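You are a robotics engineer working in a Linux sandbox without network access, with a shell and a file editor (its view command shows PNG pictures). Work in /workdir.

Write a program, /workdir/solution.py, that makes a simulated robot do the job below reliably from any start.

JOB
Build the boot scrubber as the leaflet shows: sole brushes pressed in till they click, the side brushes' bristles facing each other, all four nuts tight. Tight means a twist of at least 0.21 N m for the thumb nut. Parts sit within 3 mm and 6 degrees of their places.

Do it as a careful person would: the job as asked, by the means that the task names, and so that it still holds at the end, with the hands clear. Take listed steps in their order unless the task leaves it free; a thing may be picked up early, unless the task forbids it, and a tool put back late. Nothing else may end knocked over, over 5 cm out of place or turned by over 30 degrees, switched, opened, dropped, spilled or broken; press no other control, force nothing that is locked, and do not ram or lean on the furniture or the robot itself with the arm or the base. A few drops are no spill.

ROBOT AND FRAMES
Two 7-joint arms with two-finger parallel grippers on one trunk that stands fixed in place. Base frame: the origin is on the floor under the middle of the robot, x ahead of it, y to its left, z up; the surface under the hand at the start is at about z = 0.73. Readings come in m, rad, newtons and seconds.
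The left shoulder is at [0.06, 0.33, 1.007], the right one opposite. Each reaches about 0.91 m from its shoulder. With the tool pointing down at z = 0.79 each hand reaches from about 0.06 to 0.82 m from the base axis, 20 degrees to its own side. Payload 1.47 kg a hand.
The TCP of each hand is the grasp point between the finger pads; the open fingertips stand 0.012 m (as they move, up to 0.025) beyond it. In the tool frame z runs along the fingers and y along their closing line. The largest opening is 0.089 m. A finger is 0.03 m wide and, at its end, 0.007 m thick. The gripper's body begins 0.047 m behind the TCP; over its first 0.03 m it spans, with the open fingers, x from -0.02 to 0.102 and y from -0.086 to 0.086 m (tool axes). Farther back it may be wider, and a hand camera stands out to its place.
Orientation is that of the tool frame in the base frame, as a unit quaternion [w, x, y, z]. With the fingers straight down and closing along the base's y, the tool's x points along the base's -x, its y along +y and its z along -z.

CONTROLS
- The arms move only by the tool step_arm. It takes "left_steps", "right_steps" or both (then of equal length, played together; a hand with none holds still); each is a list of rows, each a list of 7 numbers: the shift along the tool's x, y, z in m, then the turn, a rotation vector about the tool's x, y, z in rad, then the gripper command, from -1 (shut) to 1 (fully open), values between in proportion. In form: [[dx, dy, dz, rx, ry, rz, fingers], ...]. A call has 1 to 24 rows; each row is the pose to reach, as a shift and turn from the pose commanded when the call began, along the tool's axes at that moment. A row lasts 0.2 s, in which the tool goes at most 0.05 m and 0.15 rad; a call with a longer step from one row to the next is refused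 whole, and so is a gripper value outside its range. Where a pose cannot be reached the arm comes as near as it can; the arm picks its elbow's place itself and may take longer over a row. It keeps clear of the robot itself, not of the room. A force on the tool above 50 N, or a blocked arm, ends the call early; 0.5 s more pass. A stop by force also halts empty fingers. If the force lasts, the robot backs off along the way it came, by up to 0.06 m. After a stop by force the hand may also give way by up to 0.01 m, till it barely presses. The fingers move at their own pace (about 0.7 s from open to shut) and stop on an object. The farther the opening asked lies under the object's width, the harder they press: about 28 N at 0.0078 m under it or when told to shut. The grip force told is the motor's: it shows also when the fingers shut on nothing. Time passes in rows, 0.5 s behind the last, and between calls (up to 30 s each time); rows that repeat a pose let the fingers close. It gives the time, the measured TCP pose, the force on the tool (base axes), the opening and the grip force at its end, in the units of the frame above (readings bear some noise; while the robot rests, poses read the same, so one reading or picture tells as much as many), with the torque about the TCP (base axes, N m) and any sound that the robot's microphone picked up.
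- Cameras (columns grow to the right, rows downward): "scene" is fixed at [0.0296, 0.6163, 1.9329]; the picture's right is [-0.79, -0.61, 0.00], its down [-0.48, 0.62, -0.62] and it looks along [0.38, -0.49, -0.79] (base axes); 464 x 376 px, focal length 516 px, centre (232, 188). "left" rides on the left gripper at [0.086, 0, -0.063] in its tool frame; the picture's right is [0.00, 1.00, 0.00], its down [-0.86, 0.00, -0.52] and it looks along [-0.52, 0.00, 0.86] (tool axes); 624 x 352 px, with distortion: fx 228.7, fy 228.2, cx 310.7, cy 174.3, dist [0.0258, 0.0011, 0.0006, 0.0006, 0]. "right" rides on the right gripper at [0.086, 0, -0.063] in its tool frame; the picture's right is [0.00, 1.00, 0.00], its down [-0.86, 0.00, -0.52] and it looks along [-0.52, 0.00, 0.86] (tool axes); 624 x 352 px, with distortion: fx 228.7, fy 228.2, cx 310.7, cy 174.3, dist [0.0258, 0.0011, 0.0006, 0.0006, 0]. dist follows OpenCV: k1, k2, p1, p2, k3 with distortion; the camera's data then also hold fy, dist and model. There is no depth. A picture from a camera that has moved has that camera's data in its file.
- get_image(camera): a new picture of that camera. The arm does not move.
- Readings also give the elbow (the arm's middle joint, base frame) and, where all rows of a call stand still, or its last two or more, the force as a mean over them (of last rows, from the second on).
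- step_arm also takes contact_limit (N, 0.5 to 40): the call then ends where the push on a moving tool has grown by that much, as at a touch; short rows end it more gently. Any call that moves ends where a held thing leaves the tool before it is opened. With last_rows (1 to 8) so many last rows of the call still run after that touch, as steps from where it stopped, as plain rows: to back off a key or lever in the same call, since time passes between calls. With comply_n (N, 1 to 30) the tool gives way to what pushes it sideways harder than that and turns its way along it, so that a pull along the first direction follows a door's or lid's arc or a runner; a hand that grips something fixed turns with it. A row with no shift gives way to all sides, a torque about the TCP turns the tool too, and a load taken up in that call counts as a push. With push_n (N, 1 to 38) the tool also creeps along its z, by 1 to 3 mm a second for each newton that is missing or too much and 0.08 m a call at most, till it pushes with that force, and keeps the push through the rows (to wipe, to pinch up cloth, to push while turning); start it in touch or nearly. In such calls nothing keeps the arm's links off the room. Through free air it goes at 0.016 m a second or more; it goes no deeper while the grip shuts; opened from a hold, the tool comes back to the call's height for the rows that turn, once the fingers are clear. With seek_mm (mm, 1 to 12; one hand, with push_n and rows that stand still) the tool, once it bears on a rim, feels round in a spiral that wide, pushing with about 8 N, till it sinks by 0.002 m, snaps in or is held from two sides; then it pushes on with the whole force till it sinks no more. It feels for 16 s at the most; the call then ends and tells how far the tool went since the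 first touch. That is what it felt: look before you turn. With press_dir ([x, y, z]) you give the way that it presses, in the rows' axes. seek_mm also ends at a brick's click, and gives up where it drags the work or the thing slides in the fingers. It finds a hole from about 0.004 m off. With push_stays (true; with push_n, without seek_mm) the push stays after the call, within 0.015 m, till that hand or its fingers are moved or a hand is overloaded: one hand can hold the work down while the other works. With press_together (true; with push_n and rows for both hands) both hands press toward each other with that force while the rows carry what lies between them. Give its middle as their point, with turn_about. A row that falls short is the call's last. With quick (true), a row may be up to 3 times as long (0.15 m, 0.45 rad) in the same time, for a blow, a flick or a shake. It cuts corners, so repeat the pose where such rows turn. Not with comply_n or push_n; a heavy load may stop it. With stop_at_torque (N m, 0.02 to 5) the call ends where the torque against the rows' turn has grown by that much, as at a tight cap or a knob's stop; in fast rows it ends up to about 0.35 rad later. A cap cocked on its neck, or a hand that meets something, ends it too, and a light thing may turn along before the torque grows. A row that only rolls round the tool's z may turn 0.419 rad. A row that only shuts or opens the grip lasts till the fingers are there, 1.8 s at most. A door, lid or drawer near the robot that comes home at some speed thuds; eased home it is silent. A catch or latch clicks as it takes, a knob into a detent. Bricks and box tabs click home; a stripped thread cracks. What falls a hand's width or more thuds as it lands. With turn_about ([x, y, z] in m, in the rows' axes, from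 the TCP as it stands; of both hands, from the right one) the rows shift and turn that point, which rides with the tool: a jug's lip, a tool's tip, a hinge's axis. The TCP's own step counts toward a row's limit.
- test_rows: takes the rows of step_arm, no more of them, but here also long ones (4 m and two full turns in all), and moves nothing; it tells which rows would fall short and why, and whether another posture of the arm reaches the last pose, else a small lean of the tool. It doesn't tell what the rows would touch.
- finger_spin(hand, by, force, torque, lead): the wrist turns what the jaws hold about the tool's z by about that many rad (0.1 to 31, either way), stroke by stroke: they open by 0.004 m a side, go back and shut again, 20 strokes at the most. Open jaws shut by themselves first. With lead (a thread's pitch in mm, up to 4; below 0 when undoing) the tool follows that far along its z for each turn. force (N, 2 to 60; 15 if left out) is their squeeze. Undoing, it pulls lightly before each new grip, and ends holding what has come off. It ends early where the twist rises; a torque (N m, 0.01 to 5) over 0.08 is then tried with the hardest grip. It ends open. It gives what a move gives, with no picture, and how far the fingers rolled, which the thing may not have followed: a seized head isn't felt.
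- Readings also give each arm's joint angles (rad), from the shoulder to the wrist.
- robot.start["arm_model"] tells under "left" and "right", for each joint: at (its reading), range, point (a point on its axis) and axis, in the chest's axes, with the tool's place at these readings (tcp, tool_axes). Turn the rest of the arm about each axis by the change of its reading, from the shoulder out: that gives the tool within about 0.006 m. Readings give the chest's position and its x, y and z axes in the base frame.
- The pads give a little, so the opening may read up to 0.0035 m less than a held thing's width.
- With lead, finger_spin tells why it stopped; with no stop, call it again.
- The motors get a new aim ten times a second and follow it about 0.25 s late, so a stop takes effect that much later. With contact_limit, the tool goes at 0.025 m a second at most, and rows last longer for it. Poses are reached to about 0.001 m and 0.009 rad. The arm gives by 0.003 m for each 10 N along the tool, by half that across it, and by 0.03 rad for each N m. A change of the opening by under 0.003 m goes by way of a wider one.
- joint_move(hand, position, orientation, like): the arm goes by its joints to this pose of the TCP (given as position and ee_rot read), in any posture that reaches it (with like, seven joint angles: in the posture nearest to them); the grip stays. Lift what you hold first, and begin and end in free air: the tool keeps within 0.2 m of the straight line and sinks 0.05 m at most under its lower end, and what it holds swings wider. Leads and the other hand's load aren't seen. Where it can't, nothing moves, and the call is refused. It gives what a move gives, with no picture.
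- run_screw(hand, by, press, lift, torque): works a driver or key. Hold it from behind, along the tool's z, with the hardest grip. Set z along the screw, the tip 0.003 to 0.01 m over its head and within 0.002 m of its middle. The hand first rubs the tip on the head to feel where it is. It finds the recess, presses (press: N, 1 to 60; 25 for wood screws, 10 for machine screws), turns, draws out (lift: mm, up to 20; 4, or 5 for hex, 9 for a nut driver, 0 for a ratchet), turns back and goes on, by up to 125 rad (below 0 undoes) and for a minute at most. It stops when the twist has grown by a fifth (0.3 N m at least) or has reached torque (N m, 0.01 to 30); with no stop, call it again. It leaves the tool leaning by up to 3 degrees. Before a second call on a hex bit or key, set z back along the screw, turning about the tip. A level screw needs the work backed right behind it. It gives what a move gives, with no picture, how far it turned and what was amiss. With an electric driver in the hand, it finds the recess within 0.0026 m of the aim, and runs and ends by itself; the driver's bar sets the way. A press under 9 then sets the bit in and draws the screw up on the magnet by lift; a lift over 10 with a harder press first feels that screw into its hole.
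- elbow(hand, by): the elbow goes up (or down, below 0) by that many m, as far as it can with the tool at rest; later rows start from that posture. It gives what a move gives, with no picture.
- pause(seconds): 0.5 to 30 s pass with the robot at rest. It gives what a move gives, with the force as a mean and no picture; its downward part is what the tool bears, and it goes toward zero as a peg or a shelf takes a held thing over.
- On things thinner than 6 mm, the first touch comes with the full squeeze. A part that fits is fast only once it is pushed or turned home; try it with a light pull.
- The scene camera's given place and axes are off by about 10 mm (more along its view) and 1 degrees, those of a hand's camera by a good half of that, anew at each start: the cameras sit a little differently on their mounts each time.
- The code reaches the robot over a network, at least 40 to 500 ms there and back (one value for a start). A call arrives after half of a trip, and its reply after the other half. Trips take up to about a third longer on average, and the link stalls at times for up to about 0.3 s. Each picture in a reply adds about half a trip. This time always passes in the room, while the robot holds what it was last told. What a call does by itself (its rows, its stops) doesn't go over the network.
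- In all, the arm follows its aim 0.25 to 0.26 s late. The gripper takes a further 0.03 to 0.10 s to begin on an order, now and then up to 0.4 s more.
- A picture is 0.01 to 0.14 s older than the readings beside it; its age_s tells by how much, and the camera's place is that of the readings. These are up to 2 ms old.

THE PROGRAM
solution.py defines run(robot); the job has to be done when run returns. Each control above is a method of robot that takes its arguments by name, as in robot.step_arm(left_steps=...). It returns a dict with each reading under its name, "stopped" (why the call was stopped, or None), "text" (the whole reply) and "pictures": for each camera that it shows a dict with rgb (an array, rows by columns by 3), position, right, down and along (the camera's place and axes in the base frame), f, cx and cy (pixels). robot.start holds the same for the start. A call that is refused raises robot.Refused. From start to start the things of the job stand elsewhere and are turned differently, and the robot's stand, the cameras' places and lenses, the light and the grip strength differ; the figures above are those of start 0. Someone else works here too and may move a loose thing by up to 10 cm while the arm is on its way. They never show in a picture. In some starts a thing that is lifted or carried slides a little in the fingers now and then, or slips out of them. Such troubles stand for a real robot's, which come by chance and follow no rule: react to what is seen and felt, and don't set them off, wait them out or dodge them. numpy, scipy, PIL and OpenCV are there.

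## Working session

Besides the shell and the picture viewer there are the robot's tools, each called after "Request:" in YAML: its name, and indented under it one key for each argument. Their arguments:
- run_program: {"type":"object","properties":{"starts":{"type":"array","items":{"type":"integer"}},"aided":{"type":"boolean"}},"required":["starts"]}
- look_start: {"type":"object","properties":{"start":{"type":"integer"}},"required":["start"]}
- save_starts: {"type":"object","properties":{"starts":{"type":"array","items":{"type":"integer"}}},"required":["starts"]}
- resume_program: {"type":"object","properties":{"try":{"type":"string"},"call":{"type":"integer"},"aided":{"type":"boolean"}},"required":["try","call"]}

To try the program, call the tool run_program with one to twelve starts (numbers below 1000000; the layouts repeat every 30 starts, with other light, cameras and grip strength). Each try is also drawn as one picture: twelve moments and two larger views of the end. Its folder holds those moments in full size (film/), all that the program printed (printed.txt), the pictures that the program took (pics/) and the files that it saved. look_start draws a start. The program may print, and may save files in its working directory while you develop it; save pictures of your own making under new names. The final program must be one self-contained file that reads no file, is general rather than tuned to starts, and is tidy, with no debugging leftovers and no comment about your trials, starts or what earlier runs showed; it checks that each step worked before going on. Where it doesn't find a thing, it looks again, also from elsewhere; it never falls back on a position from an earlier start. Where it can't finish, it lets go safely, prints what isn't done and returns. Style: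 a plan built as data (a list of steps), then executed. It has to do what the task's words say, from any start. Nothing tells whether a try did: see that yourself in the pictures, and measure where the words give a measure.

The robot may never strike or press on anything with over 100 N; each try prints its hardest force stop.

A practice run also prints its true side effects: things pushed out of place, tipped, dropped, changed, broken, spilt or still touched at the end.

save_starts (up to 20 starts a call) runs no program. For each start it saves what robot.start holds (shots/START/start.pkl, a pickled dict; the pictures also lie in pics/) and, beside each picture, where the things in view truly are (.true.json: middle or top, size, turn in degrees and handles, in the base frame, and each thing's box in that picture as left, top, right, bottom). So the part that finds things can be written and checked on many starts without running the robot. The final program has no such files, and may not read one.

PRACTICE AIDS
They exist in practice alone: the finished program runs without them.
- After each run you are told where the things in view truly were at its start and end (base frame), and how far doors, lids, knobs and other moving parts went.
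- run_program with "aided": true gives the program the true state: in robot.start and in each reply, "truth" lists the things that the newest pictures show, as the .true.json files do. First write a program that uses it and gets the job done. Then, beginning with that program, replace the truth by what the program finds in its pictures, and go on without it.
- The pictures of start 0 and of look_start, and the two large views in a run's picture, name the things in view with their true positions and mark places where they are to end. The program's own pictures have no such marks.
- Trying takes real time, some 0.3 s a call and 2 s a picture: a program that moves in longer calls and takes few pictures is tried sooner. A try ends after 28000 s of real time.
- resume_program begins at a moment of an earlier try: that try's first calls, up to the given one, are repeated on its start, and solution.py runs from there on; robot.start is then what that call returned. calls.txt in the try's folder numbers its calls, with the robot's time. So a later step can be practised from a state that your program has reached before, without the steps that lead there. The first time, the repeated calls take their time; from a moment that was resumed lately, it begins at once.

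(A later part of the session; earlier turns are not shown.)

Request:
run_program:
  starts: [71,123,146,112,158,150,100,104,107,114,125,139]
  aided: true

```text
start 71: the program ran to its end; ended at 2602 s after 1102 calls; force stops 0; side effects: none; picture: runs/019_start71/film.png
truly, at the start (base frame, m): spacer sleeve middle [0.309, 0.184, 0.764], turned 5.0 degrees; spacer sleeve middle [0.441, 0.097, 0.764], turned 134.0 degrees; spacer sleeve middle [0.335, 0.138, 0.764], turned 90.0 degrees; spacer sleeve middle [0.38, 0.089, 0.764], turned -166.0 degrees; side brush middle [0.276, -0.093, 0.762], turned -174.0 degrees; mud bar middle [0.36, -0.355, 0.766], turned -90.0 degrees; side brush middle [0.629, -0.394, 0.76], turned 131.0 degrees; mud bar middle [0.43, -0.355, 0.766], turned -90.0 degrees; sole brush middle [0.38, 0.225, 0.762], turned -90.0 degrees; sole brush middle [0.465, 0.225, 0.762], turned -90.0 degrees; sole brush middle [0.55, 0.225, 0.762], turned -90.0 degrees; thumb nut middle [0.485, -0.377, 0.75], turned 18.0 degrees; thumb nut middle [0.406, -0.251, 0.75], turned 82.0 degrees; thumb nut middle [0.469, -0.448, 0.75], turned -157.0 degrees; thumb nut middle [0.314, -0.234, 0.75], turned -177.0 degrees; boot scrubber base middle [0.465, -0.055, 0.796], turned -90.0 degrees
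truly, at the end (base frame, m): spacer sleeve middle [0.4, -0.147, 0.774], turned 82.0 degrees; spacer sleeve middle [0.399, 0.037, 0.774], turned 165.0 degrees; spacer sleeve middle [0.53, -0.147, 0.774], turned -81.0 degrees; spacer sleeve middle [0.531, 0.037, 0.774], turned -171.0 degrees; side brush middle [0.466, 0.025, 0.817], turned -90.0 degrees; mud bar middle [0.345, -0.055, 0.776], turned -90.0 degrees; side brush middle [0.465, -0.134, 0.817], turned 90.0 degrees; mud bar middle [0.492, -0.321, 0.754], turned -92.0 degrees; sole brush middle [0.465, -0.055, 0.772], turned 90.0 degrees; sole brush middle [0.527, -0.055, 0.772], turned 90.0 degrees; sole brush middle [0.403, -0.055, 0.772], turned 90.0 degrees; thumb nut middle [0.53, 0.037, 0.852], turned 172.0 degrees; thumb nut middle [0.53, -0.147, 0.852], turned 1.0 degrees; thumb nut middle [0.4, 0.037, 0.852], turned 66.0 degrees; boot scrubber base middle [0.465, -0.055, 0.796], turned -90.0 degrees; blue work board middle [0.43, -0.055, 0.743], turned -90.0 degrees
Setback with the mud bar in the near slot: the mud bar is not seen in its place.
drop mud bar call 192
Setback with the mud bar in the far slot: dropped.
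drop sleeve call 236
Setback with the sleeve on the far left stud: dropped.
drop side brush call 366
Setback with the left side brush on its studs: dropped.
drop thumb nut call 457
Setback with the thumb nut tight on the far left stud: dropped.
drop thumb nut call 569
Setback with the thumb nut tight on the far right stud: dropped.
Setback with the thumb nut tight on the far right stud: the fingers met something on their way to the thumb nut.
Setback with the thumb nut tight on the far right stud: the fingers met something on their way to the thumb nut.
Setback with the thumb nut tight on the far right stud: the fingers met something on their way to the thumb nut.
Setback with the thumb nut tight on the far right stud: the fingers met something on their way to the thumb nut.
Setback with the thumb nut tight on the far right stud: the fingers met something on their way to the thumb nut.
Setback with the thumb nut tight on the near right stud: no loose thumb nut is in sight.
CAP
clock 2601.8 wall 1877

start 123: the program ran to its end; ended at 1653 s after 634 calls; force stops 0; side effects: none; picture: runs/019_start123/film.png
truly, at the start (base frame, m): spacer sleeve middle [0.617, 0.231, 0.764], turned 63.0 degrees; spacer sleeve middle [0.333, 0.212, 0.752], turned 153.0 degrees; spacer sleeve middle [0.566, 0.198, 0.764], turned -65.0 degrees; spacer sleeve middle [0.459, 0.238, 0.764], turned -167.0 degrees; side brush middle [0.597, -0.235, 0.762], turned 0.0 degrees; mud bar middle [0.46, -0.255, 0.766], turned -90.0 degrees; side brush middle [0.734, -0.297, 0.759], turned -40.0 degrees; mud bar middle [0.53, -0.255, 0.766], turned -90.0 degrees; sole brush middle [0.48, 0.325, 0.762], turned -90.0 degrees; sole brush middle [0.565, 0.325,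 0.762], turned -90.0 degrees; sole brush middle [0.65, 0.325, 0.762], turned -90.0 degrees; thumb nut middle [0.339, 0.087, 0.74], turned -69.0 degrees; thumb nut middle [0.424, -0.284, 0.75], turned 75.0 degrees; thumb nut middle [0.395, -0.102, 0.75], turned 137.0 degrees; thumb nut middle [0.375, -0.006, 0.75], turned 176.0 degrees; boot scrubber base middle [0.565, 0.045, 0.796], turned -90.0 degrees
truly, at the end (base frame, m): spacer sleeve middle [0.5, 0.137, 0.774], turned 123.0 degrees; spacer sleeve middle [0.63, -0.047, 0.774], turned -57.0 degrees; spacer sleeve middle [0.631, 0.137, 0.774], turned 171.0 degrees; spacer sleeve middle [0.5, -0.047, 0.774], turned 69.0 degrees; side brush middle [0.565, -0.034, 0.817], turned 90.0 degrees; mud bar middle [0.445, 0.045, 0.776], turned -90.0 degrees; side brush middle [0.566, 0.124, 0.817], turned -90.0 degrees; mud bar middle [0.685, 0.046, 0.776], turned 90.0 degrees; sole brush middle [0.565, 0.045, 0.772], turned 90.0 degrees; sole brush middle [0.627, 0.045, 0.772], turned 90.0 degrees; sole brush middle [0.503, 0.045, 0.772], turned 90.0 degrees; thumb nut middle [0.5, -0.047, 0.852], turned -7.0 degrees; thumb nut middle [0.5, 0.137, 0.852], turned 49.0 degrees; thumb nut middle [0.63, -0.047, 0.852], turned -174.0 degrees; thumb nut middle [0.63, 0.137, 0.852], turned 33.0 degrees
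drop mud bar call 118
Setback with the mud bar in the near slot: dropped.
drop sleeve call 201
Setback with the sleeve on the far left stud: dropped.
drop side brush call 332
Setback with the left side brush on its studs: dropped.
drop side brush call 376
Setback with the left side brush on its studs: dropped.
drop thumb nut call 485
Setback with the thumb nut tight on the near left stud: dropped.
done 15
clock 1653.3 wall 1222

start 146: the program ran to its end; ended at 1729 s after 758 calls; force stops 0; side effects: none; picture: runs/019_start146/film.png
truly, at the start (base frame, m): spacer sleeve middle [0.655, 0.111, 0.764], turned -149.0 degrees; spacer sleeve middle [0.332, -0.015, 0.764], turned -83.0 degrees; spacer sleeve middle [0.474, 0.126, 0.764], turned -78.0 degrees; spacer sleeve middle [0.285, 0.387, 0.752], turned -74.0 degrees; side brush middle [0.548, -0.335, 0.762], turned 0.0 degrees; mud bar middle [0.41, -0.355, 0.766], turned -90.0 degrees; side brush middle [0.634, -0.335, 0.762], turned 0.0 degrees; mud bar middle [0.48, -0.355, 0.766], turned -90.0 degrees; sole brush middle [0.567, 0.128, 0.762], turned -174.0 degrees; sole brush middle [0.515, 0.225, 0.762], turned -90.0 degrees; sole brush middle [0.6, 0.225, 0.762], turned -90.0 degrees; thumb nut middle [0.509, -0.207, 0.75], turned -67.0 degrees; thumb nut middle [0.315, -0.373, 0.75], turned -15.0 degrees; thumb nut middle [0.333, -0.514, 0.738], turned -17.0 degrees; thumb nut middle [0.376, -0.418, 0.75], turned -88.0 degrees; boot scrubber base middle [0.515, -0.055, 0.796], turned -90.0 degrees
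truly, at the end (base frame, m): spacer sleeve middle [0.449, 0.037, 0.774], turned -142.0 degrees; spacer sleeve middle [0.579, 0.038, 0.774], turned -94.0 degrees; spacer sleeve middle [0.58, -0.147, 0.774], turned 135.0 degrees; side brush middle [0.514, 0.025, 0.817], turned -90.0 degrees; mud bar middle [0.635, -0.055, 0.776], turned -90.0 degrees; side brush middle [0.515, -0.134, 0.817], turned 90.0 degrees; mud bar middle [0.395, -0.054, 0.776], turned 90.0 degrees; sole brush middle [0.515, -0.055, 0.772], turned 90.0 degrees; sole brush middle [0.577, -0.055, 0.772], turned 90.0 degrees; sole brush middle [0.453, -0.055, 0.772], turned 90.0 degrees; thumb nut middle [0.58, 0.037, 0.852], turned 82.0 degrees; thumb nut middle [0.58, -0.147, 0.852], turned 54.0 degrees; thumb nut middle [0.45, -0.147, 0.852], turned -52.0 degrees; thumb nut middle [0.45, 0.037, 0.852], turned -138.0 degrees
drop mud bar call 121
Setback with the mud bar in the near slot: dropped.
drop sleeve call 283
Setback with the sleeve on the far right stud: dropped.
Setback with the sleeve on the near right stud: the sleeve sits askew in the fingers.
drop side brush call 501
Setback with the right side brush on its studs: dropped.
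drop side brush call 544
Setback with the right side brush on its studs: dropped.
Setback with the thumb nut tight on the near left stud: the fingers did not close on the thumb nut.
drop thumb nut call 658
Setback with the thumb nut tight on the near left stud: dropped.
done 15
clock 1729.4 wall 1276

start 112: the program ran to its end; ended at 1070 s after 545 calls; force stops 0; side effects: none; picture: runs/019_start112/film.png
truly, at the start (base frame, m): spacer sleeve middle [0.647, 0.32, 0.764], turned 131.0 degrees; spacer sleeve middle [0.452, 0.241, 0.764], turned -140.0 degrees; spacer sleeve middle [0.282, 0.407, 0.752], turned -24.0 degrees; spacer sleeve middle [0.288, 0.292, 0.752], turned 163.0 degrees; side brush middle [0.548, -0.185, 0.762], turned 0.0 degrees; mud bar middle [0.41, -0.205, 0.766], turned -90.0 degrees; side brush middle [0.677, -0.247, 0.76], turned 43.0 degrees; mud bar middle [0.48, -0.205, 0.766], turned -90.0 degrees; sole brush middle [0.43, 0.375, 0.762], turned -90.0 degrees; sole brush middle [0.33, 0.159, 0.762], turned -87.0 degrees; sole brush middle [0.536, 0.291, 0.762], turned -72.0 degrees; thumb nut middle [0.409, -0.074, 0.75], turned 35.0 degrees; thumb nut middle [0.409, -0.362, 0.738], turned -28.0 degrees; thumb nut middle [0.301, -0.178, 0.75], turned -77.0 degrees; thumb nut middle [0.372, -0.251, 0.75], turned -143.0 degrees; boot scrubber base middle [0.515, 0.095, 0.796], turned -90.0 degrees
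truly, at the end (base frame, m): spacer sleeve middle [0.647, 0.32, 0.764], turned 131.0 degrees; spacer sleeve middle [0.452, 0.241, 0.764], turned -140.0 degrees; spacer sleeve middle [0.282, 0.407, 0.752], turned -24.0 degrees; spacer sleeve middle [0.288, 0.292, 0.752], turned 163.0 degrees; side brush middle [0.339, 0.125, 0.762], turned 0.0 degrees; mud bar middle [0.453, -0.123, 0.753], turned -90.0 degrees; side brush middle [0.677, -0.247, 0.76], turned 43.0 degrees; mud bar middle [0.395, 0.095, 0.776], turned -90.0 degrees; sole brush middle [0.577, 0.095, 0.772], turned 90.0 degrees; sole brush middle [0.453, 0.095, 0.772], turned 90.0 degrees; sole brush middle [0.515, 0.095, 0.772], turned 90.0 degrees; thumb nut middle [0.339, -0.025, 0.75], turned 53.0 degrees; thumb nut middle [0.409, -0.362, 0.738], turned -28.0 degrees; thumb nut middle [0.301, -0.178, 0.75], turned -77.0 degrees; thumb nut middle [0.585, -0.084, 0.75], turned -26.0 degrees
Setback with the sole brush in the far pocket: the sole brush is not where it was seen.
drop mud bar call 140
Setback with the mud bar in the near slot: dropped.
FAILED 4 call 544
done 4
clock 1069.9 wall 794

start 158: the program ran to its end; ended at 1321 s after 544 calls; force stops 0; side effects: none; picture: runs/019_start158/film.png
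truly, at the start (base frame, m): spacer sleeve middle [0.352, -0.176, 0.764], turned -44.0 degrees; spacer sleeve middle [0.406, 0.059, 0.764], turned -55.0 degrees; spacer sleeve middle [0.379, 0.017, 0.764], turned 81.0 degrees; spacer sleeve middle [0.333, 0.165, 0.752], turned -63.0 degrees; side brush middle [0.598, -0.435, 0.762], turned 0.0 degrees; mud bar middle [0.46, -0.455, 0.766], turned -90.0 degrees; side brush middle [0.736, -0.468, 0.759], turned -51.0 degrees; mud bar middle [0.53, -0.455, 0.766], turned -90.0 degrees; sole brush middle [0.48, 0.125, 0.762], turned -90.0 degrees; sole brush middle [0.565, 0.125, 0.762], turned -90.0 degrees; sole brush middle [0.564, 0.023, 0.762], turned 169.0 degrees; thumb nut middle [0.387, -0.102, 0.75], turned 86.0 degrees; thumb nut middle [0.334, -0.525, 0.744], turned -98.0 degrees; thumb nut middle [0.471, -0.347, 0.75], turned 80.0 degrees; thumb nut middle [0.416, -0.559, 0.75], turned -128.0 degrees; boot scrubber base middle [0.565, -0.155, 0.796], turned -90.0 degrees
truly, at the end (base frame, m): spacer sleeve middle [0.39, -0.035, 0.764], turned -74.0 degrees; spacer sleeve middle [0.406, 0.059, 0.764], turned -55.0 degrees; spacer sleeve middle [0.379, 0.017, 0.764], turned 81.0 degrees; spacer sleeve middle [0.333, 0.165, 0.752], turned -63.0 degrees; side brush middle [0.635, 0.086, 0.762], turned 0.0 degrees; mud bar middle [0.415, -0.401, 0.745], turned -90.0 degrees; side brush middle [0.565, 0.085, 0.762], turned 0.0 degrees; mud bar middle [0.445, -0.144, 0.787], turned 90.0 degrees; sole brush middle [0.503, -0.155, 0.772], turned 90.0 degrees; sole brush middle [0.627, -0.155, 0.772], turned 90.0 degrees; sole brush middle [0.565, -0.155, 0.772], turned -90.0 degrees; thumb nut middle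 [0.39, -0.185, 0.75], turned 112.0 degrees; thumb nut middle [0.435, -0.005, 0.756], turned 91.0 degrees; thumb nut middle [0.505, 0.009, 0.75], turned -93.0 degrees; thumb nut middle [0.495, 0.116, 0.75], turned 102.0 degrees
drop mud bar call 118
Setback with the mud bar in the near slot: dropped.
Setback with the mud bar in the far slot: the part slipped from the right hand.
Setback with the mud bar in the far slot: the fingers did not close on the thumb nut.
FAILED 4 call 543
done 4
clock 1321.2 wall 1021

start 150: the program ran to its end; ended at 1930 s after 836 calls; force stops 0; side effects: none; picture: runs/019_start150/film.png
truly, at the start (base frame, m): spacer sleeve middle [0.369, 0.091, 0.764], turned -116.0 degrees; spacer sleeve middle [0.36, 0.04, 0.764], turned 126.0 degrees; spacer sleeve middle [0.7, 0.249, 0.764], turned 79.0 degrees; spacer sleeve middle [0.581, 0.184, 0.764], turned 35.0 degrees; side brush middle [0.598, -0.285, 0.762], turned 0.0 degrees; mud bar middle [0.46, -0.305, 0.766], turned -90.0 degrees; side brush middle [0.748, -0.34, 0.755], turned 173.0 degrees; mud bar middle [0.53, -0.305, 0.766], turned -90.0 degrees; sole brush middle [0.48, 0.275, 0.762], turned -90.0 degrees; sole brush middle [0.565, 0.275, 0.762], turned -90.0 degrees; sole brush middle [0.65, 0.275, 0.762], turned -90.0 degrees; thumb nut middle [0.394, -0.468, 0.738], turned 166.0 degrees; thumb nut middle [0.466, -0.165, 0.75], turned -122.0 degrees; thumb nut middle [0.415, -0.191, 0.75], turned 0.0 degrees; thumb nut middle [0.407, -0.35, 0.75], turned 51.0 degrees; boot scrubber base middle [0.565, -0.005, 0.796], turned -90.0 degrees
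truly, at the end (base frame, m): spacer sleeve middle [0.63, -0.096, 0.774], turned 35.0 degrees; spacer sleeve middle [0.501, -0.097, 0.774], turned -168.0 degrees; side brush middle [0.565, 0.074, 0.817], turned -90.0 degrees; mud bar middle [0.47, -0.027, 0.771], turned -89.0 degrees; side brush middle [0.748, -0.34, 0.755], turned 174.0 degrees; mud bar middle [0.445, -0.005, 0.776], turned 90.0 degrees; sole brush middle [0.503, -0.005, 0.772], turned 90.0 degrees; sole brush middle [0.627, -0.005, 0.772], turned 90.0 degrees; sole brush middle [0.565, -0.005, 0.772], turned 90.0 degrees; thumb nut middle [0.391, -0.155, 0.75], turned -83.0 degrees; thumb nut middle [0.434, 0.152, 0.75], turned 86.0 degrees; thumb nut middle [0.39, -0.005, 0.75], turned -62.0 degrees; thumb nut middle [0.389, 0.084, 0.75], turned -112.0 degrees
Setback with the sole brush in the middle pocket: the sole brush is not where it was seen.
drop mud bar call 146
Setback with the mud bar in the near slot: dropped.
Setback with the mud bar in the far slot: the part slipped from the left hand.
Setback with the sleeve on the near right stud: the part slipped from the left hand.
drop thumb nut call 498
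Setback with the right side brush on its studs: dropped.
drop thumb nut call 542
Setback with the right side brush on its studs: dropped.
FAILED 10 call 835
done 10
clock 1929.5 wall 1749

start 100: the program ran to its end; ended at 1282 s after 552 calls; force stops 0; side effects: none; picture: runs/019_start100/film.png
truly, at the start (base frame, m): spacer sleeve middle [0.283, 0.282, 0.764], turned -171.0 degrees; spacer sleeve middle [0.233, 0.492, 0.752], turned -29.0 degrees; spacer sleeve middle [0.468, 0.216, 0.764], turned 171.0 degrees; spacer sleeve middle [0.336, 0.247, 0.764], turned 170.0 degrees; side brush middle [0.498, -0.235, 0.762], turned 0.0 degrees; mud bar middle [0.36, -0.255, 0.766], turned -90.0 degrees; side brush middle [0.638, -0.27, 0.759], turned 94.0 degrees; mud bar middle [0.43, -0.255, 0.766], turned -90.0 degrees; sole brush middle [0.38, 0.325, 0.762], turned -90.0 degrees; sole brush middle [0.266, 0.152, 0.762], turned 61.0 degrees; sole brush middle [0.55, 0.325, 0.762], turned -90.0 degrees; thumb nut middle [0.299, -0.429, 0.738], turned 118.0 degrees; thumb nut middle [0.392, -0.11, 0.75], turned 89.0 degrees; thumb nut middle [0.344, -0.357, 0.75], turned 82.0 degrees; thumb nut middle [0.271, -0.366, 0.75], turned -53.0 degrees; boot scrubber base middle [0.465, 0.045, 0.796], turned -90.0 degrees
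truly, at the end (base frame, m): spacer sleeve middle [0.283, 0.282, 0.764], turned -171.0 degrees; spacer sleeve middle [0.233, 0.492, 0.752], turned -29.0 degrees; spacer sleeve middle [0.468, 0.216, 0.764], turned 171.0 degrees; spacer sleeve middle [0.336, 0.247, 0.764], turned 170.0 degrees; side brush middle [0.289, -0.015, 0.762], turned 1.0 degrees; mud bar middle [0.4, -0.243, 0.752], turned -91.0 degrees; side brush middle [0.638, -0.27, 0.759], turned 94.0 degrees; mud bar middle [0.345, 0.045, 0.776], turned 90.0 degrees; sole brush middle [0.527, 0.045, 0.772], turned -90.0 degrees; sole brush middle [0.465, 0.045, 0.772], turned -90.0 degrees; sole brush middle [0.403, 0.045, 0.772], turned 90.0 degrees; thumb nut middle [0.299, -0.429, 0.738], turned 118.0 degrees; thumb nut middle [0.536, -0.137, 0.75], turned 99.0 degrees; thumb nut middle [0.465, -0.105, 0.75], turned -28.0 degrees; thumb nut middle [0.271, -0.366, 0.75], turned -53.0 degrees
Setback with the sole brush in the far pocket: the sole brush met something on its way and may have slid.
Setback with the mud bar in the near slot: the part slipped from the right hand.
drop mud bar call 229
Setback with the mud bar in the far slot: dropped.
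Setback with the mud bar in the far slot: the thumb nut met something on its way and may have slid.
Setback with the mud bar in the far slot: the fingers met something on their way to the side brush.
FAILED 4 call 551
done 4
clock 1281.4 wall 905

start 104: the program ran to its end; ended at 2580 s after 1012 calls; force stops 0; side effects: none; picture: runs/019_start104/film.png
truly, at the start (base frame, m): spacer sleeve middle [0.486, 0.162, 0.764], turned 64.0 degrees; spacer sleeve middle [0.268, 0.053, 0.764], turned 138.0 degrees; spacer sleeve middle [0.264, 0.193, 0.764], turned -136.0 degrees; spacer sleeve middle [0.232, 0.337, 0.752], turned 129.0 degrees; side brush middle [0.496, -0.317, 0.762], turned -171.0 degrees; mud bar middle [0.36, -0.355, 0.766], turned -90.0 degrees; side brush middle [0.625, -0.39, 0.76], turned 24.0 degrees; mud bar middle [0.43, -0.355, 0.766], turned -90.0 degrees; sole brush middle [0.395, 0.179, 0.762], turned -178.0 degrees; sole brush middle [0.488, 0.113, 0.762], turned 0.0 degrees; sole brush middle [0.55, 0.225, 0.762], turned -90.0 degrees; thumb nut middle [0.263, -0.033, 0.75], turned 123.0 degrees; thumb nut middle [0.401, -0.246, 0.75], turned 147.0 degrees; thumb nut middle [0.283, -0.175, 0.75], turned 91.0 degrees; thumb nut middle [0.461, -0.464, 0.75], turned 38.0 degrees; boot scrubber base middle [0.465, -0.055, 0.796], turned -90.0 degrees
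truly, at the end (base frame, m): spacer sleeve middle [0.4, 0.037, 0.775], turned 158.0 degrees; spacer sleeve middle [0.53, 0.038, 0.774], turned 46.0 degrees; spacer sleeve middle [0.53, -0.147, 0.774], turned -22.0 degrees; spacer sleeve middle [0.4, -0.147, 0.774], turned -83.0 degrees; side brush middle [0.488, -0.138, 0.838], turned -97.0 degrees; mud bar middle [0.345, -0.055, 0.776], turned -90.0 degrees; side brush middle [0.464, 0.024, 0.817], turned -90.0 degrees; mud bar middle [0.585, -0.055, 0.776], turned 90.0 degrees; sole brush middle [0.403, -0.055, 0.772], turned -90.0 degrees; sole brush middle [0.465, -0.055, 0.772], turned -90.0 degrees; sole brush middle [0.527, -0.055, 0.772], turned 90.0 degrees; thumb nut middle [0.263, -0.033, 0.75], turned 123.0 degrees; thumb nut middle [0.401, -0.246, 0.75], turned 147.0 degrees; thumb nut middle [0.283, -0.175, 0.75], turned 91.0 degrees; thumb nut middle [0.461, -0.464, 0.75], turned 38.0 degrees
Setback with the mud bar in the far slot: the mud bar met something on its way and may have slid.
Setback with the mud bar in the far slot: the mud bar met something on its way and may have slid.
drop sleeve call 235
Setback with the sleeve on the near left stud: dropped.
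Setback with the sleeve on the far right stud: the part slipped from the right hand.
drop side brush call 398
Setback with the left side brush on its studs: dropped.
drop side brush call 442
Setback with the left side brush on its studs: dropped.
Setback with the right side brush on its studs: no loose side brush is in sight.
Setback with the right side brush on its studs: no loose side brush is in sight.
Setback with the right side brush on its studs: no loose side brush is in sight.
Setback with the right side brush on its studs: no loose side brush is in sight.
Setback with the right side brush on its studs: no loose side brush is in sight.
Setback with the right side brush on its studs: no loose side brush is in sight.
Setback with the right side brush on its studs: no loose side brush is in sight.
Setback with the right side brush on its studs: no loose side brush is in sight.
FAILED 10 call 1011
done 10
clock 2580.3 wall 2597

start 107: the program ran to its end; ended at 1982 s after 826 calls; force stops 0; side effects: none; picture: runs/019_start107/film.png
truly, at the start (base frame, m): spacer sleeve middle [0.287, 0.16, 0.752], turned -43.0 degrees; spacer sleeve middle [0.352, 0.114, 0.764], turned -10.0 degrees; spacer sleeve middle [0.386, 0.233, 0.764], turned -80.0 degrees; spacer sleeve middle [0.468, 0.168, 0.764], turned 43.0 degrees; side brush middle [0.539, -0.328, 0.762], turned -8.0 degrees; mud bar middle [0.41, -0.305, 0.766], turned -90.0 degrees; side brush middle [0.699, -0.3, 0.758], turned 66.0 degrees; mud bar middle [0.48, -0.305, 0.766], turned -90.0 degrees; sole brush middle [0.43, 0.275, 0.762], turned -90.0 degrees; sole brush middle [0.581, 0.233, 0.762], turned -2.0 degrees; sole brush middle [0.568, 0.168, 0.762], turned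 7.0 degrees; thumb nut middle [0.406, -0.413, 0.75], turned 171.0 degrees; thumb nut middle [0.289, -0.252, 0.741], turned 168.0 degrees; thumb nut middle [0.291, -0.181, 0.744], turned -86.0 degrees; thumb nut middle [0.409, -0.473, 0.738], turned 99.0 degrees; boot scrubber base middle [0.515, -0.005, 0.796], turned -90.0 degrees
truly, at the end (base frame, m): spacer sleeve middle [0.45, -0.097, 0.774], turned 78.0 degrees; spacer sleeve middle [0.58, 0.087, 0.774], turned -174.0 degrees; spacer sleeve middle [0.45, 0.088, 0.774], turned -22.0 degrees; spacer sleeve middle [0.58, -0.097, 0.774], turned -128.0 degrees; side brush middle [0.515, -0.084, 0.817], turned 90.0 degrees; mud bar middle [0.634, -0.004, 0.776], turned -90.0 degrees; side brush middle [0.515, 0.075, 0.817], turned -90.0 degrees; mud bar middle [0.396, -0.006, 0.785], turned 89.0 degrees; sole brush middle [0.577, -0.005, 0.772], turned 90.0 degrees; sole brush middle [0.515, -0.004, 0.772], turned -90.0 degrees; sole brush middle [0.453, -0.004, 0.772], turned -90.0 degrees; thumb nut middle [0.45, 0.088, 0.852], turned -156.0 degrees; thumb nut middle [0.579, -0.097, 0.852], turned 172.0 degrees; thumb nut middle [0.449, -0.097, 0.852], turned -62.0 degrees; thumb nut middle [0.58, 0.087, 0.852], turned -101.0 degrees
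drop mud bar call 114
Setback with the mud bar in the near slot: dropped.
Setback with the sleeve on the far left stud: the part slipped from the left hand.
drop sleeve call 266
Setback with the sleeve on the near left stud: dropped.
drop side brush call 387
Setback with the left side brush on its studs: dropped.
drop side brush call 450
Setback with the right side brush on its studs: dropped.
drop thumb nut call 532
Setback with the thumb nut tight on the near left stud: dropped.
Setback with the thumb nut tight on the near right stud: the left arm has no free way.
done 15
clock 1981.6 wall 1490

start 114: the program ran to its end; ended at 2403 s after 1016 calls; force stops 0; side effects: none; picture: runs/019_start114/film.png
truly, at the start (base frame, m): spacer sleeve middle [0.31, 0.143, 0.764], turned 51.0 degrees; spacer sleeve middle [0.621, 0.179, 0.764], turned 36.0 degrees; spacer sleeve middle [0.366, 0.163, 0.764], turned -87.0 degrees; spacer sleeve middle [0.331, 0.056, 0.764], turned -150.0 degrees; side brush middle [0.548, -0.285, 0.762], turned 0.0 degrees; mud bar middle [0.41, -0.305, 0.766], turned -90.0 degrees; side brush middle [0.687, -0.312, 0.759], turned 68.0 degrees; mud bar middle [0.48, -0.305, 0.766], turned -90.0 degrees; sole brush middle [0.43, 0.275, 0.762], turned -90.0 degrees; sole brush middle [0.515, 0.275, 0.762], turned -90.0 degrees; sole brush middle [0.6, 0.275, 0.762], turned -90.0 degrees; thumb nut middle [0.332, -0.121, 0.75], turned -118.0 degrees; thumb nut middle [0.466, -0.192, 0.75], turned 14.0 degrees; thumb nut middle [0.335, -0.202, 0.75], turned 103.0 degrees; thumb nut middle [0.355, -0.48, 0.738], turned 111.0 degrees; boot scrubber base middle [0.515, -0.005, 0.796], turned -90.0 degrees
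truly, at the end (base frame, m): side brush middle [0.515, -0.084, 0.817], turned 90.0 degrees; mud bar middle [0.395, -0.004, 0.776], turned 90.0 degrees; side brush middle [0.515, 0.074, 0.817], turned -90.0 degrees; mud bar middle [0.635, 0.001, 0.786], turned 90.0 degrees; sole brush middle [0.453, -0.005, 0.772], turned 90.0 degrees; sole brush middle [0.577, -0.005, 0.772], turned 90.0 degrees; sole brush middle [0.515, -0.005, 0.772], turned 90.0 degrees; thumb nut middle [0.58, 0.087, 0.852], turned 23.0 degrees; thumb nut middle [0.45, 0.087, 0.852], turned 41.0 degrees; thumb nut middle [0.546, 0.001, 0.776], turned 24.0 degrees; thumb nut middle [0.58, -0.097, 0.852], turned 143.0 degrees
Setback with the mud bar in the near slot: the mud bar is not seen in its place.
drop mud bar call 202
Setback with the mud bar in the far slot: dropped.
drop sleeve call 433
Setback with the sleeve on the far left stud: dropped.
drop sleeve call 497
Setback with the sleeve on the near left stud: dropped.
drop side brush call 612
Setback with the left side brush on its studs: dropped.
drop thumb nut call 700
Setback with the thumb nut tight on the far left stud: dropped.
Setback with the thumb nut tight on the near left stud: the part slipped from the left hand.
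Setback with the thumb nut tight on the near right stud: no hand can get at a thumb nut.
Setback with the thumb nut tight on the near right stud: no hand can get at a thumb nut.
Setback with the thumb nut tight on the near right stud: no hand can get at a thumb nut.
Setback with the thumb nut tight on the near right stud: no hand can get at a thumb nut.
Setback with the thumb nut tight on the near right stud: no hand can get at a thumb nut.
Setback with the thumb nut tight on the near right stud: no hand can get at a thumb nut.
Setback with the thumb nut tight on the near right stud: no hand can get at a thumb nut.
Setback with the thumb nut tight on the near right stud: no hand can get at a thumb nut.
FAILED 14 call 1015
done 14
clock 2402.7 wall 1670

start 125: the program ran to its end; ended at 1689 s after 665 calls; force stops 0; side effects: none; picture: runs/019_start125/film.png
truly, at the start (base frame, m): spacer sleeve middle [0.571, 0.096, 0.764], turned 93.0 degrees; spacer sleeve middle [0.275, -0.005, 0.764], turned 180.0 degrees; spacer sleeve middle [0.275, 0.032, 0.764], turned -1.0 degrees; side brush middle [0.5, -0.396, 0.762], turned -170.0 degrees; mud bar middle [0.36, -0.405, 0.766], turned -90.0 degrees; side brush middle [0.677, -0.376, 0.757], turned -97.0 degrees; mud bar middle [0.43, -0.405, 0.766], turned -90.0 degrees; sole brush middle [0.38, 0.175, 0.762], turned -90.0 degrees; sole brush middle [0.465, 0.175, 0.762], turned -90.0 degrees; sole brush middle [0.395, 0.064, 0.762], turned 176.0 degrees; thumb nut middle [0.237, -0.178, 0.74], turned 74.0 degrees; thumb nut middle [0.357, -0.259, 0.75], turned -114.0 degrees; thumb nut middle [0.304, -0.375, 0.75], turned -176.0 degrees; thumb nut middle [0.292, -0.237, 0.75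], turned -128.0 degrees; boot scrubber base middle [0.465, -0.105, 0.796], turned -90.0 degrees; blue work board middle [0.43, -0.105, 0.743], turned -90.0 degrees
truly, at the end (base frame, m): spacer sleeve middle [0.399, -0.197, 0.774], turned -97.0 degrees; spacer sleeve middle [0.53, -0.197, 0.774], turned -108.0 degrees; spacer sleeve middle [0.53, -0.012, 0.774], turned 147.0 degrees; side brush middle [0.464, -0.025, 0.817], turned -90.0 degrees; mud bar middle [0.345, -0.105, 0.776], turned -90.0 degrees; side brush middle [0.465, -0.184, 0.817], turned 90.0 degrees; mud bar middle [0.585, -0.105, 0.776], turned 90.0 degrees; sole brush middle [0.403, -0.105, 0.772], turned 90.0 degrees; sole brush middle [0.527, -0.105, 0.772], turned 90.0 degrees; sole brush middle [0.465, -0.105, 0.772], turned -90.0 degrees; thumb nut middle [0.4, -0.197, 0.852], turned 77.0 degrees; thumb nut middle [0.53, -0.013, 0.852], turned 36.0 degrees; thumb nut middle [0.4, -0.013, 0.852], turned 53.0 degrees; thumb nut middle [0.53, -0.197, 0.852], turned -22.0 degrees
drop mud bar call 136
Setback with the mud bar in the far slot: dropped.
Setback with the sleeve on the near left stud: the part slipped from the left hand.
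drop sleeve call 281
Setback with the sleeve on the far right stud: dropped.
drop side brush call 392
Setback with the right side brush on its studs: dropped.
drop thumb nut call 454
Setback with the thumb nut tight on the far left stud: dropped.
drop thumb nut call 542
Setback with the thumb nut tight on the far right stud: dropped.
done 15
clock 1688.4 wall 1151

start 139: the program ran to its end; ended at 1463 s after 598 calls; force stops 0; side effects: none; picture: runs/019_start139/film.png
truly, at the start (base frame, m): spacer sleeve middle [0.284, 0.276, 0.752], turned -127.0 degrees; spacer sleeve middle [0.29, 0.236, 0.752], turned -85.0 degrees; spacer sleeve middle [0.398, 0.081, 0.764], turned -75.0 degrees; spacer sleeve middle [0.547, 0.049, 0.764], turned -133.0 degrees; side brush middle [0.548, -0.385, 0.762], turned 0.0 degrees; mud bar middle [0.41, -0.405, 0.766], turned -90.0 degrees; side brush middle [0.634, -0.385, 0.762], turned 0.0 degrees; mud bar middle [0.48, -0.405, 0.766], turned -90.0 degrees; sole brush middle [0.43, 0.175, 0.762], turned -90.0 degrees; sole brush middle [0.515, 0.175, 0.762], turned -90.0 degrees; sole brush middle [0.6, 0.175, 0.762], turned -90.0 degrees; thumb nut middle [0.372, -0.575, 0.738], turned -85.0 degrees; thumb nut middle [0.34, -0.414, 0.75], turned -7.0 degrees; thumb nut middle [0.305, -0.188, 0.75], turned 147.0 degrees; thumb nut middle [0.476, -0.302, 0.75], turned -26.0 degrees; boot scrubber base middle [0.515, -0.105, 0.796], turned -90.0 degrees
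truly, at the end (base frame, m): spacer sleeve middle [0.451, -0.197, 0.774], turned -8.0 degrees; spacer sleeve middle [0.58, -0.012, 0.774], turned -142.0 degrees; spacer sleeve middle [0.45, -0.013, 0.774], turned -174.0 degrees; side brush middle [0.516, -0.184, 0.817], turned 90.0 degrees; mud bar middle [0.395, -0.104, 0.776], turned -90.0 degrees; side brush middle [0.516, -0.025, 0.817], turned -90.0 degrees; mud bar middle [0.635, -0.104, 0.776], turned 90.0 degrees; sole brush middle [0.515, -0.105, 0.772], turned 90.0 degrees; sole brush middle [0.577, -0.105, 0.772], turned 90.0 degrees; sole brush middle [0.453, -0.105, 0.772], turned 90.0 degrees; thumb nut middle [0.45, -0.197, 0.852], turned -113.0 degrees; thumb nut middle [0.58, -0.013, 0.852], turned 172.0 degrees; thumb nut middle [0.58, -0.197, 0.852], turned 44.0 degrees; thumb nut middle [0.45, -0.013, 0.852], turned -109.0 degrees
drop mud bar call 140
Setback with the mud bar in the far slot: dropped.
drop sleeve call 227
Setback with the sleeve on the near left stud: dropped.
drop side brush call 369
Setback with the right side brush on its studs: dropped.
drop thumb nut call 456
Setback with the thumb nut tight on the near left stud: dropped.
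drop thumb nut call 524
Setback with the thumb nut tight on the far right stud: dropped.
done 15
clock 1462.6 wall 1038
```

```bash
cd /workdir; ls -la runs/019_*/rec.pkl | awk '{print $5,$9}'; cat sb.py tr.py bench.py crops.py mkcases.py b2.py
```

```text
58205853 runs/019_start100/rec.pkl
117089569 runs/019_start104/rec.pkl
67937330 runs/019_start107/rec.pkl
60634187 runs/019_start112/rec.pkl
99571191 runs/019_start114/rec.pkl
51364402 runs/019_start123/rec.pkl
56902655 runs/019_start125/rec.pkl
46397605 runs/019_start139/rec.pkl
61466486 runs/019_start146/rec.pkl
75973613 runs/019_start150/rec.pkl
54101167 runs/019_start158/rec.pkl
119218948 runs/019_start71/rec.pkl
import pickle,sys,glob
for f in sorted(glob.glob(f'runs/{sys.argv[1]}_*')):
    n=0; last=None; out=[]
    for name,kw,rep,t in pickle.load(open(f+'/rec.pkl','rb')):
        if name=='note':
            if kw[0][0]=='!' and (n,kw[1])!=last: out.append(f'{n} {kw[0][1:]}: '+kw[1].replace('the ','')[:34]); last=n,kw[1]
        elif name!='start':
            n+=1
            if 'refused' in rep: out.append(f'{n} REFUSED {name} '+rep['refused'][:60])
    print(f[5:],' | '.join(out))
"""tr.py run kindprefix from to : changes of the truth"""
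import pickle,sys,numpy as np
n=0; seen={}
for name,kw,rep,t in pickle.load(open(f'runs/{sys.argv[1]}/rec.pkl','rb')):
    if name=='note': continue
    if name!='start': n+=1
    if n>int(sys.argv[4]): break
    for x in rep.get('truth') or []:
        if sys.argv[2]=='-' or sys.argv[2] in x['name']:
            k=(x['name'],np.array(x['centre']),x['tilt'],x['yaw'])
            if not any(o[0]==k[0] and np.abs(o[1]-k[1]).max()<.0025 and abs(o[2]-k[2])<4 for o in seen.values()):
                seen[len(seen)]=k
                if n>=int(sys.argv[3]): print(n,x['name'],x['centre'],'yaw',x['yaw'],'tilt',x['tilt'])
"""bench.py runs...: compares each survey's loose list with the truth"""
from rep import *
import sys
def surveys(run):
    ev,views,arms=events('runs/'+run); k0=None
    for i,(n,name,args,st,k) in enumerate(ev):
        if name=='>survey': k0=k
        if name=='>find_loose': before=st; fitted=[PLAN[x[1]] for x in args[1]] if len(args)>1 else [PLAN[i] for i in st['done']]
        if name=='<find_loose' and k0 is not None:
            for a,s in zip(arms,st['arms']): a.mount,a.bias,a.gain=s['mount'],s['bias'],s['gain']
            V=views[k0:k]; T=[]
            for v in V[::-1]:
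                for t in v.truth or []:
                    if t['name'] in NAME.values() and not any(o['name']==t['name'] and length(np.array(o['centre'])-t['centre'])<.004 for o in T): T.append(t)
            yield n,V,T,before,st,fitted
def compare(T,loose,S,fitted):
    out=[]; used=set()
    for t in T:
        kind=[k for k in KINDS if NAME[k.name]==t['name']][0]; c=np.array(t['centre'])
        if any(s.kind is kind and length((carry(S@s.seat,kind.middle)-c)[:2])<.005 and abs((carry(S@s.seat,kind.middle)-c)[2])<.012 for s in fitted): continue
        P=[p for p in loose if p.kind is kind]; p=min(P,key=lambda p:length(p.middle-c)) if P else None
        d=length(p.middle-c) if p else 1
        if d<.03: used.add(id(p))
        dt=abs(np.degrees(p.tilt)-t['tilt']) if p else 0
        if kind is SLEEVE: dt=min(dt,abs(180-np.degrees(p.tilt)-t['tilt'])) if p else 0
        if kind is BAR and p and p.is_toppled: dt=min(dt,abs(180-np.degrees(p.tilt)-t['tilt']))
        if d>.0045 or dt>7: out.append('%s %s y%.0f t%.0f: %s'%(kind.name[:4],np.round((c-S[:3,3])*1e3).astype(int),t['yaw'],t['tilt'],'MISS' if d>.03 else 'off %.0f t%.0f s%.2f'%(d*1e3,np.degrees(p.tilt),p.score)))
    out+=['GHOST %s %s s%.2f'%(p.kind.name[:4],np.round((p.middle-S[:3,3])*1e3).astype(int),p.score) for p in loose if id(p) not in used]
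    return out
if __name__=='__main__':
  for run in sys.argv[1:]:
    last=None
    for n,V,T,before,st,fitted in surveys(run):
        o=compare(T,[unpart(p) for p in st['loose']],st['station'],fitted)
        print(run[4:],n,' | '.join(o) if o!=last or not o else '"'); last=o
"""crops.py run from to x y z [n]: zoomed crops round a point"""
from rep import *
import sys
def crops(V,p,n=8,half=.1,size=300,items=None):
    out=[]
    for v in best_views(V,p,n):
        u=v.project(p[None])[0][0]; r=half*228/length(v.camera[:3,3]-p); k=size/2/r
        M=np.array([[k,0,size/2-k*u[0]],[0,k,size/2-k*u[1]]])
        im=cv2.warpAffine(np.clip(v.rgb,0,255).astype('u1'),M,(size,size),flags=cv2.INTER_CUBIC)
        for part,col in items or []:
            for q in v.project(carry(part.pose,part.kind.solids.skin(.012)))[0]: cv2.circle(im,tuple(np.round(M@[*q,1]).astype(int).tolist()),1,col,-1)
        cv2.putText(im,str(v.n),(3,15),0,.5,(255,255,0),1); out.append(im[...,::-1].copy())
    return out
if __name__=='__main__':
    ev,views,arms=events('runs/'+sys.argv[1]); a,b=map(int,sys.argv[2:4]); p=np.array(list(map(float,sys.argv[4:7])))
    mont(crops([v for v in views if a<=v.n<=b],p,int(sys.argv[7]) if len(sys.argv)>7 else 10),'v/a.png',5,1)
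"""stores surveys in which a part was dropped, one file a case"""
from bench import *
import os
os.makedirs('cases',exist_ok=True)
for run in sys.argv[1:]:
    seen=[]
    for n,V,T,before,st,fitted in surveys(run):
        if not seen: seen=[(NAME[p[1]],unpart(p).middle) for p in before['loose']]; first=True
        for kind in KINDS:
            new=[t for t in T if t['name']==NAME[kind.name] and not any(a==t['name'] and length(c-t['centre'])<.008 for a,c in seen)
                 and not any(s.kind is kind and length((carry(st['station']@s.seat,kind.middle)-t['centre'])[:2])<.005 for s in PLAN)]
            if new:
                seen+=[(t['name'],np.array(t['centre'])) for t in new]
                pk=[dict(arm=v.arm.name,jpg=cv2.imencode('.png',v.raw)[1],mount=v.arm.mount,bias=v.arm.bias,gain=v.arm.gain,blockers=(v.blockers.frames,v.blockers.halves,v.blockers.rounds),stated=v.stated,focal=v.focal,centre=v.centre,lens=v.lens,n=v.n) for v in V]
                pickle.dump((kind.name,pk,T,before,[PLAN.index(s) for s in fitted],new),open(f'cases/{run[:4]}{run[9:]}_{n}_{kind.name[:3]}.pkl','wb'))
"""b2.py glob...: re-runs the search on stored cases"""
from bench import *
import types,glob
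def case(f):
    name,pk,T,before,fitted,new=pickle.load(open(f,'rb')); V=[]
    for p in pk:
        v=View.__new__(View); v.arm=types.SimpleNamespace(mount=p['mount'],bias=p['bias'],gain=p['gain']); v.raw=cv2.imdecode(p['jpg'],1).astype('f4'); v.blockers=Solids(*p['blockers'])
        v.stated,v.focal,v.centre,v.lens,v.n=p['stated'],p['focal'],p['centre'],p['lens'],p['n']; V.append(v)
    b=Bench.__new__(Bench); b.arms=[]; b.station=before['station']; b.leaflet=Solids(before['leaflet'],LEAFLET.halves,[False]); b.done=[PLAN[i] for i in fitted]
    b.loose=[unpart(p) for p in before['loose']]; b.astray=[unpart(p) for p in before.get('astray',[])]
    return KIND[name],V,T,b,new
def errors(kind,T,b):
    T=[t for t in T if t['name']==NAME[kind.name]]
    for t in T:
        if kind is SIDE and t['tilt']>90: t['tilt']=180-t['tilt']
    P=[p for p in b.loose if p.kind is kind]
    P=[Part(kind,p.pose@pose(.04*Z,turn(np.pi*Y)),p.score) if kind is SIDE and p.tilt>np.pi/2 else p for p in P]
    return compare(T,P,b.station,b.done)
if __name__=='__main__':
  import core
  for f in sorted(x for g in sys.argv[1:] for x in glob.glob(f'cases/{g}.pkl')):
    kind,V,T,b,new=case(f); t0=time.time(); core.KINDS=(kind,); b.find_loose(V,b.done); o=errors(kind,T,b); ok=[]
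    for t in new:
        p=min([p for p in b.loose if p.kind is kind],key=lambda p:length(p.middle-t['centre']),default=None)
        if p: ok.append('t%.0f/%.0f e%.1f s%.2f'%(t['tilt'],np.degrees(p.tilt),1e3*length(p.middle-t['centre']),p.score))
    print(f[6:-4],'%.0fs'%(time.time()-t0),' | '.join(o) or 'ok '+' '.join(ok),flush=True)
```

```bash
cd /workdir; export OMP_NUM_THREADS=1 OPENBLAS_NUM_THREADS=1; R=$(cd runs; ls -d 019_*); python bench.py $R | grep -v '"$' | awk 'NF>2' | cut -c1-230; (python mkcases.py $R > /tmp/mk.log 2>&1 &)
```

```text
start104 475 side [ 26 -71 831] y-102 t52: MISS
start104 561 side [ 24 -83 838] y-97 t47: MISS
start107 237 mud  [-120    8  786] y90 t9: MISS
start107 564 mud  [-120   10  786] y90 t9: MISS
start107 634 mud  [-120    9  786] y90 t9: MISS
start114 464 mud  [120   7 786] y90 t9: MISS
start114 644 mud  [120   6 786] y90 t9: MISS
start150 295 mud  [-95 -21 771] y-89 t43: MISS
start150 408 mud  [-95 -22 771] y-89 t43: MISS
start158 151 mud  [-150 -246  745] y-90 t90: off 1 t82 s0.62
start158 223 mud  [-120   11  787] y90 t9: MISS
start158 270 mud  [-150 -246  745] y-90 t90: off 1 t83 s0.79 | mud  [-120   11  787] y90 t9: MISS
start158 310 mud  [-150 -246  745] y-90 t90: off 2 t82 s0.77 | mud  [-120   11  787] y90 t9: MISS
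start158 359 mud  [-120   11  787] y90 t9: MISS | thum [-130  150  756] y91 t90: off 5 t90 s0.50
start158 406 mud  [-120   11  787] y90 t9: MISS
start158 451 mud  [-150 -246  745] y-90 t90: off 2 t82 s0.75 | mud  [-120   11  787] y90 t9: MISS
start158 500 mud  [-120   11  787] y90 t9: MISS
start71 225 mud  [  31 -287  756] y-100 t90: MISS | thum [  21 -321  751] y19 t9: MISS
start71 266 mud  [  31 -287  756] y-100 t90: MISS
start71 490 mud  [  31 -287  756] y-100 t90: MISS | thum [  20 -321  751] y18 t9: MISS
start71 520 mud  [  31 -287  756] y-100 t90: MISS
start71 601 mud  [  31 -282  756] y-102 t90: MISS
start71 669 mud  [  28 -281  756] y-97 t90: MISS
start71 737 mud  [  27 -280  756] y-96 t90: MISS
start71 805 mud  [  27 -278  755] y-95 t90: MISS
start71 873 mud  [  27 -276  755] y-93 t90: MISS
start71 941 mud  [  25 -276  755] y-92 t90: MISS
start71 1020 mud  [  27 -266  754] y-92 t90: MISS | thum [  22 -322  751] y26 t8: MISS
```

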